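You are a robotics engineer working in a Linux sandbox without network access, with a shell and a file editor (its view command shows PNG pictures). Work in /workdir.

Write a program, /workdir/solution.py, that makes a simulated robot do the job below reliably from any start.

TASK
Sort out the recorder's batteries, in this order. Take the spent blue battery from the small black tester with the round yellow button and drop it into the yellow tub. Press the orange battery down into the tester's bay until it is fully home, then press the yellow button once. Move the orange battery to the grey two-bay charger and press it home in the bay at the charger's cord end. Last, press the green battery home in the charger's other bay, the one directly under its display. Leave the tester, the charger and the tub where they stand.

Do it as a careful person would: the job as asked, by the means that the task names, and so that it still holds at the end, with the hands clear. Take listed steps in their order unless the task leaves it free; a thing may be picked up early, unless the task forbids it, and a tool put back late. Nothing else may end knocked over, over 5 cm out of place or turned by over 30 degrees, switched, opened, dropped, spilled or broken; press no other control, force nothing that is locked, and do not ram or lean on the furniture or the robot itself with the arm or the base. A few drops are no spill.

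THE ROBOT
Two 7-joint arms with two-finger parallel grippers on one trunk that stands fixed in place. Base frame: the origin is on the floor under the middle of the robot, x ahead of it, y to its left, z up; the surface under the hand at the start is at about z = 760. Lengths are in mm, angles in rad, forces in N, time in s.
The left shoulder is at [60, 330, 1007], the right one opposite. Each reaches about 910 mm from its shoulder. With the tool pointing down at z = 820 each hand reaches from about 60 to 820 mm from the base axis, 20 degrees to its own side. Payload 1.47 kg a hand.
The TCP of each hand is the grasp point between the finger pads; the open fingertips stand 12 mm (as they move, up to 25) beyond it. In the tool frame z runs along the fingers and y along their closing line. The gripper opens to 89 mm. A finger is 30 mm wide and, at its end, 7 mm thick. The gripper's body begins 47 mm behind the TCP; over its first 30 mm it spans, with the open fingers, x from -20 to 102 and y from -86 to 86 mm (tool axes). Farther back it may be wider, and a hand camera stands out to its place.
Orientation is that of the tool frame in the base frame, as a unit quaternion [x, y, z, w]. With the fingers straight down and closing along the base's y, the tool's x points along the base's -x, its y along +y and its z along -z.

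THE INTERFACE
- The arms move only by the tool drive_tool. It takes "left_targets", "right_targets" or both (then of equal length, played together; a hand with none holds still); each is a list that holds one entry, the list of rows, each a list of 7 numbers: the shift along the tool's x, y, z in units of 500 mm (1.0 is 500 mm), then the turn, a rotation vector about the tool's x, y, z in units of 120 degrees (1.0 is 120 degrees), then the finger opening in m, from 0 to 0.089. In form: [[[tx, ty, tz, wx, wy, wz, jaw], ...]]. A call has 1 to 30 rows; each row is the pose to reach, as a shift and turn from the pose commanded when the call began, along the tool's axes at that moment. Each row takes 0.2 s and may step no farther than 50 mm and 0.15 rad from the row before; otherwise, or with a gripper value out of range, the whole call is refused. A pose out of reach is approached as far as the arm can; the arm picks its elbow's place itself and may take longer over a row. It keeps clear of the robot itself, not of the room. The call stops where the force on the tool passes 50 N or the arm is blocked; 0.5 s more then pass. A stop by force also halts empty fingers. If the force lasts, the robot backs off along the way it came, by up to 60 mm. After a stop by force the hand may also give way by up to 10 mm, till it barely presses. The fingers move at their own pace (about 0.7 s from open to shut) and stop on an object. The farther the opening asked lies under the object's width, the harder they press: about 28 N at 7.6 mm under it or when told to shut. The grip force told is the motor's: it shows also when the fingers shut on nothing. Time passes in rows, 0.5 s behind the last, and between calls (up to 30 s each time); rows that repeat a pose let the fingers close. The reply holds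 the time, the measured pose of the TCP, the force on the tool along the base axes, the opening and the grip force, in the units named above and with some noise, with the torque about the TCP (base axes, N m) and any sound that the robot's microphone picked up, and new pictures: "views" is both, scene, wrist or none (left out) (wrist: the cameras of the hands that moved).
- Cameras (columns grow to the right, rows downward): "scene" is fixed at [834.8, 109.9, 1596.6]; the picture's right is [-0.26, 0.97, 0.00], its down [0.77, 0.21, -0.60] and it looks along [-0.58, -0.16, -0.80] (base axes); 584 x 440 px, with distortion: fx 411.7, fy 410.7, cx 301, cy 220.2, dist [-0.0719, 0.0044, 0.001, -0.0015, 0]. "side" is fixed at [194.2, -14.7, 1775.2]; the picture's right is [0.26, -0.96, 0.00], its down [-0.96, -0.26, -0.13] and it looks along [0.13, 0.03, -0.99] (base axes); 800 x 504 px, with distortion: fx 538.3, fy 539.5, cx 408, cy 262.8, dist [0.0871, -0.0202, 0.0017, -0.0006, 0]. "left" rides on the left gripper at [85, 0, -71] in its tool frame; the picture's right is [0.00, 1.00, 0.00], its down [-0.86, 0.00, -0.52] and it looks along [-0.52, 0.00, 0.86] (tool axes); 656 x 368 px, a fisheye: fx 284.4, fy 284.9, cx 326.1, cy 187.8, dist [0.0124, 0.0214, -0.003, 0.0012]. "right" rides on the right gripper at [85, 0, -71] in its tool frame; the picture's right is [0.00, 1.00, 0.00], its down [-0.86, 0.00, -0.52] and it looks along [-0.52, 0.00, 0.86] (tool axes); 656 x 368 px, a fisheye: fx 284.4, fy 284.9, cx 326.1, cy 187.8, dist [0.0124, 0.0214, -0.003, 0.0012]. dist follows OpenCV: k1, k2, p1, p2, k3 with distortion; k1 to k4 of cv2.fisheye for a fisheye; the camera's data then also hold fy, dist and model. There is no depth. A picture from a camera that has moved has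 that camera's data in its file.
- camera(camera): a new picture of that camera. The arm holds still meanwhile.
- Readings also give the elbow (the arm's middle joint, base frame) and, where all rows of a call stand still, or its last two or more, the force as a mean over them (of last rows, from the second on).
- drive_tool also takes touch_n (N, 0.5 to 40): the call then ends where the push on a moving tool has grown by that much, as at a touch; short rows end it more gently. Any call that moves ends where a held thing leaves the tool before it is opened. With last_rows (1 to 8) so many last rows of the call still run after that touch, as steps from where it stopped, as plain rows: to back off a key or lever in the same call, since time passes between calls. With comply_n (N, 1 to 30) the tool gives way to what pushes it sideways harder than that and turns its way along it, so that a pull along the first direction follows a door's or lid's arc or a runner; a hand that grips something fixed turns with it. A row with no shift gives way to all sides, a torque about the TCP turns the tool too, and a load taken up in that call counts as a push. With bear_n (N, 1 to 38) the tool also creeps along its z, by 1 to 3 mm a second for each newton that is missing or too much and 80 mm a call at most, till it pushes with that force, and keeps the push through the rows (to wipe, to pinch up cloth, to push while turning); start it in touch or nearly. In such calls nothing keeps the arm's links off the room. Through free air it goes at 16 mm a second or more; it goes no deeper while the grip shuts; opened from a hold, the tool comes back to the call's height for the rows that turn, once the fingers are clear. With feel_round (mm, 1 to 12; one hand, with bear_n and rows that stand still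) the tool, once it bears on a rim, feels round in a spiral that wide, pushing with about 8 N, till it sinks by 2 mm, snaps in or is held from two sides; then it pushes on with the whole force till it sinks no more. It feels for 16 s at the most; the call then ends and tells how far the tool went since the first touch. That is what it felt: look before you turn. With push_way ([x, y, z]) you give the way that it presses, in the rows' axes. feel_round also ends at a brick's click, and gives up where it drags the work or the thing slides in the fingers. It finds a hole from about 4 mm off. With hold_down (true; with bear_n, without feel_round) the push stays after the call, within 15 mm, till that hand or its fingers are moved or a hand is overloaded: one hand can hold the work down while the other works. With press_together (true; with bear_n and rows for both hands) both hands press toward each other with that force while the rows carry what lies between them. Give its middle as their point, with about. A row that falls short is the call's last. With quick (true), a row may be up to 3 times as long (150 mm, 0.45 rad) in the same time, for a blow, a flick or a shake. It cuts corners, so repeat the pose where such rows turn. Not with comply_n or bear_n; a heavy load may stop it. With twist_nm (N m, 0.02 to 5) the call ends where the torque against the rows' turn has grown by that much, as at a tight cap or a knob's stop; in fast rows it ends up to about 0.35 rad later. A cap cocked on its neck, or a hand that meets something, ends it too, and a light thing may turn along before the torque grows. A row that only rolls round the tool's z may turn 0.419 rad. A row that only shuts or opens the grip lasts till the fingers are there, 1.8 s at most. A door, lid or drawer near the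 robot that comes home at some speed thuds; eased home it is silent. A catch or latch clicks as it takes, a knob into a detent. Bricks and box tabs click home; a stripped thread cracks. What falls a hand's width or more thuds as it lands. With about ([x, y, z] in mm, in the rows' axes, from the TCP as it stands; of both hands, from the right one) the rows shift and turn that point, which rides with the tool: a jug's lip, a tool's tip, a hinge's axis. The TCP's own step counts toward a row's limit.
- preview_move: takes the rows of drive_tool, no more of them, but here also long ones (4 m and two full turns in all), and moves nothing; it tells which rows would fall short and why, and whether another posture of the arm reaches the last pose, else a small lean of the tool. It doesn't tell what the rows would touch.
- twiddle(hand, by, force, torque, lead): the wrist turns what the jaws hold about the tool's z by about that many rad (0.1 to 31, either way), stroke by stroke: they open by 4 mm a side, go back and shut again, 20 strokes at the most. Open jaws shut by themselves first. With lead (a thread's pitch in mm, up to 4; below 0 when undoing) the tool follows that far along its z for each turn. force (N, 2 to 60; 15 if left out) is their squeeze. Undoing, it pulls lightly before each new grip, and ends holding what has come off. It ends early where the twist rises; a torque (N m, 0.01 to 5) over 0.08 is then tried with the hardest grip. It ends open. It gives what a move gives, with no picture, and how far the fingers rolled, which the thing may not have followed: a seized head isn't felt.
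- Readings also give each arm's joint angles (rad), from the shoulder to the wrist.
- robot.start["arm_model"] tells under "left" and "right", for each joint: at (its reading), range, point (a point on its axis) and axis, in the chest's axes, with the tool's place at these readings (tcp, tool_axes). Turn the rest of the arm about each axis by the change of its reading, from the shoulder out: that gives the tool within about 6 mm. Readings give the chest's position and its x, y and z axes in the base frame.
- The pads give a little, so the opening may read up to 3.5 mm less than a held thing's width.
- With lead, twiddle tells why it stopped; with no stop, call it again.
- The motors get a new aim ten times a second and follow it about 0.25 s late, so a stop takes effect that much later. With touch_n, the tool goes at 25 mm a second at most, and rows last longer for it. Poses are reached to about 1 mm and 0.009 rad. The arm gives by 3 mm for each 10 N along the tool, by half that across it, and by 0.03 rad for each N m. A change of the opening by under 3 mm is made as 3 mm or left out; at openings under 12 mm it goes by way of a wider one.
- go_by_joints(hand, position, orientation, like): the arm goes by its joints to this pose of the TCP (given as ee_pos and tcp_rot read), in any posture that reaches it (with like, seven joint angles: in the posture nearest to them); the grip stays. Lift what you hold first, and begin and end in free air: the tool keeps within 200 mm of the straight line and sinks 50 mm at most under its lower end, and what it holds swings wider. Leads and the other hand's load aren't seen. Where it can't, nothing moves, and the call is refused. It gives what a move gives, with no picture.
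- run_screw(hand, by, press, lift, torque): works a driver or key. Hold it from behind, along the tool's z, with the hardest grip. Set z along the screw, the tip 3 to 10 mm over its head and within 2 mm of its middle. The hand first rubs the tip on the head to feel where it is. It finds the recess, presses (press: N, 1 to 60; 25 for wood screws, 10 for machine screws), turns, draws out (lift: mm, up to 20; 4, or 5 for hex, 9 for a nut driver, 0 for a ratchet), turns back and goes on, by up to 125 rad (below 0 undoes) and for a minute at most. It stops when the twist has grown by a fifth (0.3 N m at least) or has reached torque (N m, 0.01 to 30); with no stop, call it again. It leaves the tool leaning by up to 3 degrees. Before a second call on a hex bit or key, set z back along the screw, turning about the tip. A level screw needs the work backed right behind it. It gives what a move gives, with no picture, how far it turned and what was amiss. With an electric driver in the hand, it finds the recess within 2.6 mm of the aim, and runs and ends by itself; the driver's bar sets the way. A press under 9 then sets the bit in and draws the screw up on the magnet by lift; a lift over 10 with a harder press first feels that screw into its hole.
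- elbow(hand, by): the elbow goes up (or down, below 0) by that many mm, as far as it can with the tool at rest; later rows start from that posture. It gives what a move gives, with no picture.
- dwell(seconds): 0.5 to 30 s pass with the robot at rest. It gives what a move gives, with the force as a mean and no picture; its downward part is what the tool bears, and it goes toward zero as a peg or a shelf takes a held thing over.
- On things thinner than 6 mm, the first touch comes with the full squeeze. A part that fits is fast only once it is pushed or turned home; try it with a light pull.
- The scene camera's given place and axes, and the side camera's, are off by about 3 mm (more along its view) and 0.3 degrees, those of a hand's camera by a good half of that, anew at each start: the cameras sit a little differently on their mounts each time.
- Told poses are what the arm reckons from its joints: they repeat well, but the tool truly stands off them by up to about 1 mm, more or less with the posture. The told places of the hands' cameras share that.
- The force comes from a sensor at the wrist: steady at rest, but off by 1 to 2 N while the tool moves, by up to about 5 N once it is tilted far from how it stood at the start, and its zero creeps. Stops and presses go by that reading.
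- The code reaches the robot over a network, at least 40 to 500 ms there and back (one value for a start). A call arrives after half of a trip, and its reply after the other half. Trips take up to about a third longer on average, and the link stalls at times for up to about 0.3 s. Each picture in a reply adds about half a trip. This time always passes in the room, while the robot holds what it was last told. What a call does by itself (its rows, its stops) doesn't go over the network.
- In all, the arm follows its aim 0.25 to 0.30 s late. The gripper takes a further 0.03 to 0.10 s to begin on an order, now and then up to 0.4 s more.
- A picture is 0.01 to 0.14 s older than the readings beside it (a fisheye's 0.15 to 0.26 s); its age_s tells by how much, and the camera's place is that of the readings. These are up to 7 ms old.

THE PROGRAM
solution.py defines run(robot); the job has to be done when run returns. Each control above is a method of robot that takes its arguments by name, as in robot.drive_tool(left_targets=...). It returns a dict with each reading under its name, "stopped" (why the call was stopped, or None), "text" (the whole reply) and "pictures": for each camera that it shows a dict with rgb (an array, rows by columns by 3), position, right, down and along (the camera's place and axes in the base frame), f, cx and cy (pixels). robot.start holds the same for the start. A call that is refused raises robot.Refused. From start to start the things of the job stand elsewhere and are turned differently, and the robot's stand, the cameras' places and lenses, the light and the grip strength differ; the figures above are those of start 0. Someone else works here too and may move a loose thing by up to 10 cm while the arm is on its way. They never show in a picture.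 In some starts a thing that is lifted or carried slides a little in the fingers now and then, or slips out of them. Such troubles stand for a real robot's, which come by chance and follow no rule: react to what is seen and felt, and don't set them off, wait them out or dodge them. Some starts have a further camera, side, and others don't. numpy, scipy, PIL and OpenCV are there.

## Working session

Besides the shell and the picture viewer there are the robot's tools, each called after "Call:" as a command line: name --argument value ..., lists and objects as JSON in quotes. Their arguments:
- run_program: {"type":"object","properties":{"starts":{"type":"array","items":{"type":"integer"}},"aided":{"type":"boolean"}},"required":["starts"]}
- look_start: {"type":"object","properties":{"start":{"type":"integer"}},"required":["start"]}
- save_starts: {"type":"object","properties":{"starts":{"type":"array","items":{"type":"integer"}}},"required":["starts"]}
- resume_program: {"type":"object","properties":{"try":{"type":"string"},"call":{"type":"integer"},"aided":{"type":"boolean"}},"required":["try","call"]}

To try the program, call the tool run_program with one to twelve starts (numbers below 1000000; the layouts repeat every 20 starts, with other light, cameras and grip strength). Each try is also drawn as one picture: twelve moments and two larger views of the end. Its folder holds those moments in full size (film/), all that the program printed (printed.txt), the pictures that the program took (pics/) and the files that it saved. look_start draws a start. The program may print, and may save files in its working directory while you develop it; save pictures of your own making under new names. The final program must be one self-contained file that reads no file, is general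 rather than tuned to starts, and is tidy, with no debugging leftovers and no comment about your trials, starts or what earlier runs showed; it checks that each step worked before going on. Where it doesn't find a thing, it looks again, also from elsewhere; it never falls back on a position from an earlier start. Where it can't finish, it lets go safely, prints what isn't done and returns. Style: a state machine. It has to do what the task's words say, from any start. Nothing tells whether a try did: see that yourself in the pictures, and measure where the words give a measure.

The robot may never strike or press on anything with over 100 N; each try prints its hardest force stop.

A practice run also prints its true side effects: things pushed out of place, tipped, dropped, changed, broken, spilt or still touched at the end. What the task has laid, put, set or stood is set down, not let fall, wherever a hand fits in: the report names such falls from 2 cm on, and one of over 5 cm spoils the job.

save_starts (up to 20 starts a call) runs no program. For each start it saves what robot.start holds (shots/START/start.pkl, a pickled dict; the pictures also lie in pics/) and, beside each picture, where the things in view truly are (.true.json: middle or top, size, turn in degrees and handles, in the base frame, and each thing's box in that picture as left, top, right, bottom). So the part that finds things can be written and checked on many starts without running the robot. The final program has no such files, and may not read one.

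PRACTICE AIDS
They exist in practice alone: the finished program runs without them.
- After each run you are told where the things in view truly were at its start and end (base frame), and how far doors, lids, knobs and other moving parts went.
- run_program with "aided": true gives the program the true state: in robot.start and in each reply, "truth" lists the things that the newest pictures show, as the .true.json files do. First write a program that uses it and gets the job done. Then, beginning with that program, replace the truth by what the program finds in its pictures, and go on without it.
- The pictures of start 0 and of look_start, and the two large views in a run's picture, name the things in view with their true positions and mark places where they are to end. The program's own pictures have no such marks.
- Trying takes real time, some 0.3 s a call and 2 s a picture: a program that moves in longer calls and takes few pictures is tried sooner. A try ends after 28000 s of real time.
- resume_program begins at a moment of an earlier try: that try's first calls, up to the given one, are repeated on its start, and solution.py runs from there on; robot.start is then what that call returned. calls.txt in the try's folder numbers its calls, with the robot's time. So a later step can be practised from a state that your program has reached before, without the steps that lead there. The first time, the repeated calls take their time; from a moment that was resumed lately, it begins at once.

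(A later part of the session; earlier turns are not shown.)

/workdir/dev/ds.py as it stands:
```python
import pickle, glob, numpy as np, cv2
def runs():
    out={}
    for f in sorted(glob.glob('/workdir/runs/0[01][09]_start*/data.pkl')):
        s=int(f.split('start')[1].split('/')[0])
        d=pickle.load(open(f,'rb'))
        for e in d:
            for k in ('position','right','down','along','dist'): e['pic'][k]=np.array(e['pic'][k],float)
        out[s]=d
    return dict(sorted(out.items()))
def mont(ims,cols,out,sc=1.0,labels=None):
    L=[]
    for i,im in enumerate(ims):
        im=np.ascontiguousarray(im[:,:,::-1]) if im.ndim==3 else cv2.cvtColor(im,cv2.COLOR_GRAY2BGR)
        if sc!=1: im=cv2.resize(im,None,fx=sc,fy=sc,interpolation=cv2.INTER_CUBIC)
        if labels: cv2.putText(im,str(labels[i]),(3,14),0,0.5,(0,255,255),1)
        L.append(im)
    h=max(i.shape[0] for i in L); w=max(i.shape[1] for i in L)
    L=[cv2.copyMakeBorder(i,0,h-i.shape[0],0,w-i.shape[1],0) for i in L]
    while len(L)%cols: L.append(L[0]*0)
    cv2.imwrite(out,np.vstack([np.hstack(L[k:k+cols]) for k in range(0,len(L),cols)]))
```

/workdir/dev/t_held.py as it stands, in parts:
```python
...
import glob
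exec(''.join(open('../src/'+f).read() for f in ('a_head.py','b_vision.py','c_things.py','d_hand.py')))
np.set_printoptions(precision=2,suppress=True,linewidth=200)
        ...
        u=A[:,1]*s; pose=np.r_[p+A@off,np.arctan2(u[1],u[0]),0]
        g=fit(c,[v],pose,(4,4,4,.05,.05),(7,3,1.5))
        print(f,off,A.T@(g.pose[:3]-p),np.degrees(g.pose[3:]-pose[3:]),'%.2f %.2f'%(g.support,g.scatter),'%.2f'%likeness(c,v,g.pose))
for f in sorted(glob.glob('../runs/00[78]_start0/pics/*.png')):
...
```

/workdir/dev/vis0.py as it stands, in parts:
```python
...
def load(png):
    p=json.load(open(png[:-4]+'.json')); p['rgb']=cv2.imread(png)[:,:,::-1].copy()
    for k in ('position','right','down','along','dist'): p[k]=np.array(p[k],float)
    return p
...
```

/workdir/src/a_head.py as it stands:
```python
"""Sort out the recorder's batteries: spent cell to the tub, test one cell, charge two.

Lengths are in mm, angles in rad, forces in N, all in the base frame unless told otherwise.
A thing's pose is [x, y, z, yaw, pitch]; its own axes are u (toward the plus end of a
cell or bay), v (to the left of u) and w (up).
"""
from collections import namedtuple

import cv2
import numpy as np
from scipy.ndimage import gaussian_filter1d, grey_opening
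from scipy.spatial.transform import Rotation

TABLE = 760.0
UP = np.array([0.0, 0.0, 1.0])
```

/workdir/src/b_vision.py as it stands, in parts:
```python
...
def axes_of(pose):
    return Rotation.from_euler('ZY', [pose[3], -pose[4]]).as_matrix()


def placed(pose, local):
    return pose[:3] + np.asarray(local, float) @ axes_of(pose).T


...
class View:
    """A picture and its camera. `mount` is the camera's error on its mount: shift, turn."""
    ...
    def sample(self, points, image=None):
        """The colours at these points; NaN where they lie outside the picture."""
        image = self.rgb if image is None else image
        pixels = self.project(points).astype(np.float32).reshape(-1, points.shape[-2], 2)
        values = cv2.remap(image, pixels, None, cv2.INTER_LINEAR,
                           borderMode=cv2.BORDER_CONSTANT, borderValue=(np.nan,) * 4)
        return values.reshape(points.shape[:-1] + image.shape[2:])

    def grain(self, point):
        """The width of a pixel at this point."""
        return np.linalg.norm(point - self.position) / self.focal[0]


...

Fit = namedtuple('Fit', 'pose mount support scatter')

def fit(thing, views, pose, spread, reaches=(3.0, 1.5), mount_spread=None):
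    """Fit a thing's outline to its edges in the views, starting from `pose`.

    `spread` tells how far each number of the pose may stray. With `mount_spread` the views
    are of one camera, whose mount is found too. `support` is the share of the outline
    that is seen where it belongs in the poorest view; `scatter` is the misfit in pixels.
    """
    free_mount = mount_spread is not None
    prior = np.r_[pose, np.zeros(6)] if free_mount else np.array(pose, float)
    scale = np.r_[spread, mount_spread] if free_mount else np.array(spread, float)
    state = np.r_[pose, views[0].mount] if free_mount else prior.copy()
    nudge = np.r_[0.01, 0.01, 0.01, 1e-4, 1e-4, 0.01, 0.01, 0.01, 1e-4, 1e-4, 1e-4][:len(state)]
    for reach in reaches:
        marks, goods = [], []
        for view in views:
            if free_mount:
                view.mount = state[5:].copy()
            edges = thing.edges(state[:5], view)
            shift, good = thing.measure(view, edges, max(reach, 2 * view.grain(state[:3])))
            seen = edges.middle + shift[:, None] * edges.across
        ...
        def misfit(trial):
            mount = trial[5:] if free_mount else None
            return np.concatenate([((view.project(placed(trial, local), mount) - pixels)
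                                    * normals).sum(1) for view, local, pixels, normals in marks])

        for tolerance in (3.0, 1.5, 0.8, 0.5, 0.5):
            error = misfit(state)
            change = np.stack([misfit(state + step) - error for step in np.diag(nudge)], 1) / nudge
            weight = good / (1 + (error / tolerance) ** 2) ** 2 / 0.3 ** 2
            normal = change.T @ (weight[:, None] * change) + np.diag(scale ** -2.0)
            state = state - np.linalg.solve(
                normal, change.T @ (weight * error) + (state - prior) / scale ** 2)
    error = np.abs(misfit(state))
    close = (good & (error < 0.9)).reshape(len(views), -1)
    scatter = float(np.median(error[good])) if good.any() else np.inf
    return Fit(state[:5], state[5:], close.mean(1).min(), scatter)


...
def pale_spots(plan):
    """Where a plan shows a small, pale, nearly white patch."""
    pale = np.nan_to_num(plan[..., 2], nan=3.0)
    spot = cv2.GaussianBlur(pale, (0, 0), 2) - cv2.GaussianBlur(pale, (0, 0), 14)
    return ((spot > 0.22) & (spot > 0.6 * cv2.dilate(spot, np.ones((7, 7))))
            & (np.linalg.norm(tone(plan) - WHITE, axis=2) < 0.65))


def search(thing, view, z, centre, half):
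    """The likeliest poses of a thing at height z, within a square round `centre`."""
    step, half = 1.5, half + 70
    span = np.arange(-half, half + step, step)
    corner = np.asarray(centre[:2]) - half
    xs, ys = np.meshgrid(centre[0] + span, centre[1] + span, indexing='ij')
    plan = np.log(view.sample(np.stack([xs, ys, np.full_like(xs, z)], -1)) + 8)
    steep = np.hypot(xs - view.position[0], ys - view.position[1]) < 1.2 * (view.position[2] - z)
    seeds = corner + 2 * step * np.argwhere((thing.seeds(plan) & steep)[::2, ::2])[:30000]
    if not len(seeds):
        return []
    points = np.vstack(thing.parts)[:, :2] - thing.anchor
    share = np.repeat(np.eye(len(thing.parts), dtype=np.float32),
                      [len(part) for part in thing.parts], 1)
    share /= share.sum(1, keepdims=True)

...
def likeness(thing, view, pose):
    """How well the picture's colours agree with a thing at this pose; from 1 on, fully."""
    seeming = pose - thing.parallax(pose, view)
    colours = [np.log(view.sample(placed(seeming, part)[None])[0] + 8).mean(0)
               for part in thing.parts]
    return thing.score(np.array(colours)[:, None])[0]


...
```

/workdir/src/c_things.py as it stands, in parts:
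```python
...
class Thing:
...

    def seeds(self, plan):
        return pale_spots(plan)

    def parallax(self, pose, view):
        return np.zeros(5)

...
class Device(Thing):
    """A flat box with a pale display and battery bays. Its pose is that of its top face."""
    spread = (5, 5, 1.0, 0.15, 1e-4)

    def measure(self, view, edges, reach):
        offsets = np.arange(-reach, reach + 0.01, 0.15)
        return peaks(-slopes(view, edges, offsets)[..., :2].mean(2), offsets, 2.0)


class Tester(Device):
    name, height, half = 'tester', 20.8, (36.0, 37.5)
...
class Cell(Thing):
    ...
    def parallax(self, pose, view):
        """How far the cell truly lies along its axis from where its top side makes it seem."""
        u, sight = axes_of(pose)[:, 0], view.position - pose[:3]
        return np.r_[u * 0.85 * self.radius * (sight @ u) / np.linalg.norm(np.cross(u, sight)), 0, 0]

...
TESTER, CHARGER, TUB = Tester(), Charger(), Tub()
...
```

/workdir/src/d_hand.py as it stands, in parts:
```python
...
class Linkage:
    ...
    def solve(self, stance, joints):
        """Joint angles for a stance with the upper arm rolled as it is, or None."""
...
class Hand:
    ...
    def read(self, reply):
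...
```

```bash
cd /workdir/src; python - <<'EOF'
import re
p='b_vision.py'; s=open(p).read()
s=s.replace("""    `spread` tells how far each number of the pose may stray. With `mount_spread` the views
    are of one camera, whose mount is found too. `support` is the share of the outline
    that is seen where it belongs in the poorest view; `scatter` is the misfit in pixels.
""","""    `spread` tells how far the pose may stray: along u, v and w, in yaw and in pitch. With
    `mount_spread` the views are of one camera, whose mount is found too. `support` is the
    share of the outline that is seen where it belongs, in the poorest view.
""")
s=s.replace("""    state = np.r_[pose, views[0].mount] if free_mount else prior.copy()
""","""    stiffness = np.diag(scale ** -2.0)
    stiffness[:3, :3] = axes_of(pose) @ stiffness[:3, :3] @ axes_of(pose).T
    state = prior.copy()
""")
s=s.replace("""            normal = change.T @ (weight[:, None] * change) + np.diag(scale ** -2.0)
            state = state - np.linalg.solve(
                normal, change.T @ (weight * error) + (state - prior) / scale ** 2)
    error = np.abs(misfit(state))
    close = (good & (error < 0.9)).reshape(len(views), -1)
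    scatter = float(np.median(error[good])) if good.any() else np.inf
    return Fit(state[:5], state[5:], close.mean(1).min(), scatter)
""","""            normal = change.T @ (weight[:, None] * change) + stiffness
            state = state - np.linalg.solve(
                normal, change.T @ (weight * error) + stiffness @ (state - prior))
    close = (good & (np.abs(misfit(state)) < 0.9)).reshape(len(views), -1)
    return Fit(state[:5], state[5:], close.mean(1).min())
""")
s=s.replace("Fit = namedtuple('Fit', 'pose mount support scatter')","Fit = namedtuple('Fit', 'pose mount support')")
s=s.replace("""    plan = np.log(view.sample(np.stack([xs, ys, np.full_like(xs, z)], -1)) + 8)
""","""    image = thing.plain(view, np.r_[centre[:2], z])
    plan = np.log(view.sample(np.stack([xs, ys, np.full_like(xs, z)], -1), image) + 8)
""")
s=s.replace("""    seeming = pose - thing.parallax(pose, view)
    colours = [np.log(view.sample(placed(seeming, part)[None])[0] + 8).mean(0)
""","""    seeming, image = pose - thing.parallax(pose, view), thing.plain(view, pose[:3])
    colours = [np.log(view.sample(placed(seeming, part)[None], image)[0] + 8).mean(0)
""")
open(p,'w').write(s)
p='c_things.py'; s=open(p).read()
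s=s.replace("""    def seeds(self, plan):
        return pale_spots(plan)
""","""    def plain(self, view, point):
        return view.rgb

    def seeds(self, plan):
        return pale_spots(plan)
""",1)
s=s.replace("""    spread = (5, 5, 1.0, 0.15, 1e-4)

""","""    spread = (5, 5, 1.0, 0.15, 1e-4)

    def plain(self, view, point):
        \"\"\"The picture without the display's lettering.\"\"\"
        size = max(2, round(4.5 / view.grain(point)))
        return grey_closing(view.rgb, (size, size, 1))

""",1)
open(p,'w').write(s)
p='a_head.py'; s=open(p).read()
s=s.replace("gaussian_filter1d, grey_opening","gaussian_filter1d, grey_closing, grey_opening")
open(p,'w').write(s)
EOF
cd ../dev; sed -i "s/'%.2f %.2f'%(g.support,g.scatter)/'%.2f'%(g.support)/; s/(4,4,4,.05,.05)/(.5,1.5,3,.03,.03)/" t_held.py; export OMP_NUM_THREADS=1; python t_held.py | grep -v '^007' | cut -c1-130; (timeout 400 python t_search.py hand charger tester &  timeout 400 python t_search.py fixed charger tester; wait)
```

```text
005_start0/pics/027_right [0, 0, 21] [ 0.27 -0.47 16.51] [-0.19 -0.97] 0.91 1.26
005_start0/pics/027_right [0, 0, 25] [-0.02 -0.54 16.81] [-0.28 -0.88] 1.00 1.26
005_start0/pics/027_right [4, 0, 17] [ 0.65 -0.47 16.12] [-0.62 -0.45] 0.91 1.26
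005_start0/pics/027_right [-5, 0, 21] [-1.25 -0.69 17.37] [ 0.58 -0.56] 0.82 1.28
005_start0/pics/027_right [5, 0, 26] [ 5.92 -0.47 21.23] [-0.25 -0.07] 0.27 -0.65
005_start0/pics/030_right [0, 0, 21] [ 0.23 -0.42 16.15] [-0.01 -0.11] 0.91 1.02
005_start0/pics/030_right [0, 0, 25] [ 2.7  -0.21 19.93] [-0.17 -0.33] 0.55 0.58
005_start0/pics/030_right [4, 0, 17] [ 0.45 -0.41 15.93] [-0.24  0.2 ] 0.91 1.01
005_start0/pics/030_right [-5, 0, 21] [-0.08 -0.43 16.4 ] [ 0.36 -0.48] 0.91 1.02
005_start0/pics/030_right [5, 0, 26] [ 9.26  1.02 29.  ] [0.11 0.27] 0.55 -2.74
005_start0/pics/033_right [0, 0, 21] [ 0.51 -0.43 16.15] [-0.59 -0.13] 1.00 0.99
005_start0/pics/033_right [0, 0, 25] [ 0.45 -0.44 16.21] [-0.54 -0.19] 1.00 0.99
005_start0/pics/033_right [4, 0, 17] [ 0.7  -0.44 15.97] [-0.87  0.19] 1.00 0.98
005_start0/pics/033_right [-5, 0, 21] [ 0.26 -0.45 16.37] [-0.38 -0.37] 1.00 0.99
005_start0/pics/033_right [5, 0, 26] [ 6.29 -0.34 22.42] [-0.22 -0.01] 0.36 -0.60
003_start0/pics/055_right [0, 0, 21] [ 0.78  0.04 20.78] [-0.78  0.09] 0.82 0.41
003_start0/pics/055_right [0, 0, 25] [-0.43  0.36 21.98] [-0.52  0.25] 0.82 0.32
003_start0/pics/055_right [4, 0, 17] [ 1.05  0.05 20.52] [-0.61  0.23] 0.82 0.40
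003_start0/pics/055_right [-5, 0, 21] [-0.6   0.36 22.09] [-0.61  0.11] 0.82 0.29
003_start0/pics/055_right [5, 0, 26] [ 0.99  0.04 20.62] [-0.76  0.26] 0.82 0.43
008_start0/pics/136_left [0, 0, 21] [-1.56 -0.66 25.87] [ 0.89 -0.21] 0.82 1.25
008_start0/pics/136_left [0, 0, 25] [-1.61 -0.69 25.97] [ 0.58 -0.4 ] 0.91 1.25
008_start0/pics/136_left [4, 0, 17] [ 2.89  0.28 21.44] [ 0.53 -0.84] 0.73 1.24
008_start0/pics/136_left [-5, 0, 21] [-2.36 -0.78 26.53] [ 1.16 -0.13] 0.82 1.24
008_start0/pics/136_left [5, 0, 26] [-1.37 -0.67 25.78] [ 0.46 -0.24] 0.82 1.25
008_start0/pics/140_left [0, 0, 21] [-3.21 -0.97 22.93] [-0.58 -0.35] 0.73 1.11
008_start0/pics/140_left [0, 0, 25] [-3.69 -0.93 22.85] [0.24 0.45] 0.73 1.18
008_start0/pics/140_left [4, 0, 17] [ 2.57  0.7  17.32] [-0.4   0.22] 0.64 1.08
008_start0/pics/140_left [-5, 0, 21] [-4.68 -0.97 22.86] [-0.14  0.05] 0.73 0.95
008_start0/pics/140_left [5, 0, 26] [ 5.69 -0.65 31.1 ] [1.76 0.33] 0.73 -0.67
008_start0/pics/106_right [0, 0, 21] [ 1.12 -0.37 21.02] [ 0.02 -0.75] 0.91 1.26
008_start0/pics/106_right [0, 0, 25] [ 1.08 -0.37 21.07] [ 0.07 -0.8 ] 0.91 1.26
008_start0/pics/106_right [4, 0, 17] [ 1.42 -0.4  20.7 ] [-0.44 -0.2 ] 1.00 1.26
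008_start0/pics/106_right [-5, 0, 21] [ 0.92 -0.37 21.23] [ 0.21 -0.93] 0.91 1.26
008_start0/pics/106_right [5, 0, 26] [ 1.31 -0.39 20.84] [-0.22 -0.45] 1.00 1.26
008_start0/pics/103_right.png | tes 541.5 -90.5 786.5 90 s1.23 1.00 | cha - | ora 519.3 -72.1 786.3 107 s-0.39 0.27 | gre - 
008_start0/pics/106_right.png | tes 542.3 -93.5 783.2 90 s-0.99 1.00 | cha 466.2 50.5 792.3 94 s1.19 0.95 | ora 438.2 10.4 780.0 1
008_start0/pics/110_right.png | tes - | cha 454.6 47.3 784.7 -112 s0.83 0.24 | ora 435.7 49.2 790.1 94 s1.26 0.91 | gre 473.0 37.2
008_start0/pics/112_right.png | tes - | cha 455.2 48.1 787.1 -114 s1.15 0.29 | ora 435.6 49.0 789.9 94 s1.27 0.82 | gre 492.6 67.7
008_start0/pics/115_right.png | tes - | cha 466.2 50.2 792.9 94 s1.17 0.69 | ora 436.0 49.2 789.5 95 s1.26 1.00 | gre 496.0 71.2 7
008_start0/pics/120_right.png | tes - | cha 466.2 56.2 784.1 85 s0.71 0.19 | ora 508.5 6.3 773.1 59 s0.78 0.36 | gre 470.5 39.9 78
008_start0/pics/123_right.png | tes - | cha 466.4 50.1 793.0 94 s1.17 0.67 | ora 436.2 49.0 789.7 94 s1.26 1.00 | gre 484.9 37.1 7
008_start0/pics/129_left.png | tes - | cha - | ora 444.0 81.6 786.5 -3 s0.67 0.27 | gre 500.1 72.7 784.8 1 s0.02 0.18 
008_start0/pics/132_left.png | tes - | cha - | ora 534.4 56.9 785.1 157 s0.40 0.36 | gre 574.3 110.2 785.4 152 s-2.73 0.36 
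008_start0/pics/136_left.png | tes 539.9 -89.2 779.0 90 s1.17 1.00 | cha 469.8 54.6 785.5 63 s0.58 0.29 | ora 435.1 50.3 782.9 94 
008_start0/pics/140_left.png | tes - | cha 455.7 48.8 786.2 -93 s0.82 0.26 | ora 434.3 49.8 782.8 100 s1.03 0.82 | gre 455.3 52.1 
008_start0/pics/142_left.png | tes - | cha 463.2 51.5 784.4 94 s1.12 0.64 | ora 431.5 49.8 781.9 98 s1.23 0.64 | gre 452.2 51.9 78
008_start0/pics/145_left.png | tes - | cha 468.3 48.9 784.6 122 s0.62 0.29 | ora 496.0 85.3 794.0 -9 s0.77 0.36 | gre 456.6 52.0 7
008_start0/pics/150_left.png | tes - | cha 468.7 59.5 784.5 70 s0.65 0.21 | ora 526.6 47.1 789.2 -114 s0.46 0.36 | gre 512.2 43.3 
008_start0/pics/152_left.png | tes - | cha 470.2 47.4 783.7 116 s0.38 0.50 | ora 450.9 15.6 787.9 172 s0.67 0.45 | gre 456.6 51.1 
tester 0.67s tp 79 [0.57 0.66 0.8  1.16] [1. 1. 1. 1.] miss 0 fp [(0.52, 0.5), (0.32, 0.69), (0.36, 0.56), (0.45, 0.44), (0.27, 0.69), (0.57, 0.31), (0.35, 0.5), (0.35, 0.5), (0.33, 0.5), (0.43, 0.38)]
   yaw err [(1.2, '7 left', 1.0), (1.1, '19 left', 1.0), (1.0, '15 right', 1.0), (0.9, '14 right', 1.0), (0.9, '6 left', 1.0), (0.8, '15 scene', 1.0)]
charger 1.05s tp 80 [0.92 1.21 1.21 1.23] [0.88 0.88 0.98 1.  ] miss 0 fp [(1.17, 0.4), (1.12, 0.4), (1.0, 0.43), (1.11, 0.38), (0.9, 0.45), (0.89, 0.45), (1.15, 0.33), (1.16, 0.31), (1.07, 0.33), (1.19, 0.29)]
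   yaw err [(1.0, '19 left', 0.98), (0.6, '13 scene', 0.93), (0.5, '18 scene', 0.9), (0.5, '15 scene', 0.88), (0.5, '10 left', 1.0), (0.4, '14 scene', 0.88)]
tester 0.27s tp 105 [0.69 1.03 1.16 1.17] [1. 1. 1. 1.] miss 2 fp [(0.55, 0.5), (0.48, 0.56), (0.6, 0.44), (0.53, 0.5), (0.52, 0.5), (0.55, 0.44), (0.46, 0.5), (0.58, 0.38), (0.48, 0.44), (0.37, 0.56)]
   yaw err [(0.6, '7 testerA r', 1.0), (0.5, '16 orangeL r', 1.0), (0.5, '16 testerB r', 1.0), (0.5, '16 testerD r', 1.0), (0.4, '7 survey l', 1.0), (0.4, '16 testerA r', 1.0)]
charger 0.46s tp 119 [-1.    1.    1.2   1.21] [0.31 0.76 0.9  0.95] miss 8 fp [(0.85, 0.48), (1.08, 0.36), (1.01, 0.38), (1.13, 0.33), (0.96, 0.38), (1.15, 0.31), (0.88, 0.4), (1.13, 0.31), (1.04, 0.33), (0.92, 0.36)]
   yaw err [(9.4, '12 orangeL r', 0.31), (1.4, '12 tubfar r', 0.67), (0.6, '7 greenH l', 1.0), (0.6, '5 chargerD l', 0.98), (0.5, '12 chargerB l', 1.0), (0.4, '5 chargerA l', 0.93)]
```

```bash
cd /workdir/dev; cat > t3.py <<'EOF'
from vis0 import load
from ds import mont
exec(''.join(open('../src/'+f).read() for f in ('a_head.py','b_vision.py','c_things.py','d_hand.py')))
np.set_printoptions(precision=2,suppress=True,linewidth=200)
g0=grade
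def grade(m):
    if np.shape(m)[1]==1: print('   ',np.array(m)[:,0])
    return g0(m)
ims=[]
for f in ('136_left','140_left','152_left','115_right','150_left'):
    v=View(load(f'../runs/008_start0/pics/{f}.png'))
    g=fit(CHARGER,[v],np.array([465,50,787,np.radians(94),0]),CHARGER.spread,(5,2.5,1.5))
    print(f,g.pose,g.support,likeness(CHARGER,v,g.pose))
    G=np.stack(np.meshgrid(np.linspace(-60,60,300),np.linspace(60,-60,300),[0]),-1)[:,:,0]
    im=CHARGER.plain(v,g.pose[:3])
    ims+=[np.nan_to_num(v.sample(placed(g.pose,G),i)).astype(np.uint8) for i in (v.rgb,im)]
    G=np.stack(np.meshgrid(np.linspace(-60,60,81),np.linspace(60,-60,81),[0]),-1)[:,:,0]
    ims.append(cv2.resize(pale_spots(np.log(v.sample(placed(g.pose,G),im)+8)).astype(np.uint8)*255,(300,300)))
mont(ims,6,'../v/t3.png')
EOF
python t3.py
```

```text
    [ 2.23  1.41 -0.47  1.09  1.71  2.14]
136_left [463.5   51.61 784.29   1.64  -0.  ] 0.9285714285714286 -0.33465761726893994
    [1.99 1.39 2.22 0.76 2.35 2.  ]
140_left [462.99  51.11 783.89   1.64   0.  ] 0.5952380952380952 0.934378176601327
    [2.12 1.43 2.39 0.46 1.15 2.16]
152_left [464.15  50.56 784.99   1.64  -0.  ] 0.5 0.6194149698094304
    [2.14 1.53 2.52 0.97 2.26 2.17]
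115_right [466.21  50.21 792.95   1.64  -0.  ] 0.6904761904761905 1.1662005486900047
    [1.79 1.42 2.39 0.4  0.8  2.02]
150_left [464.54  50.11 785.2    1.65  -0.  ] 0.4523809523809524 0.5485265271021867
```

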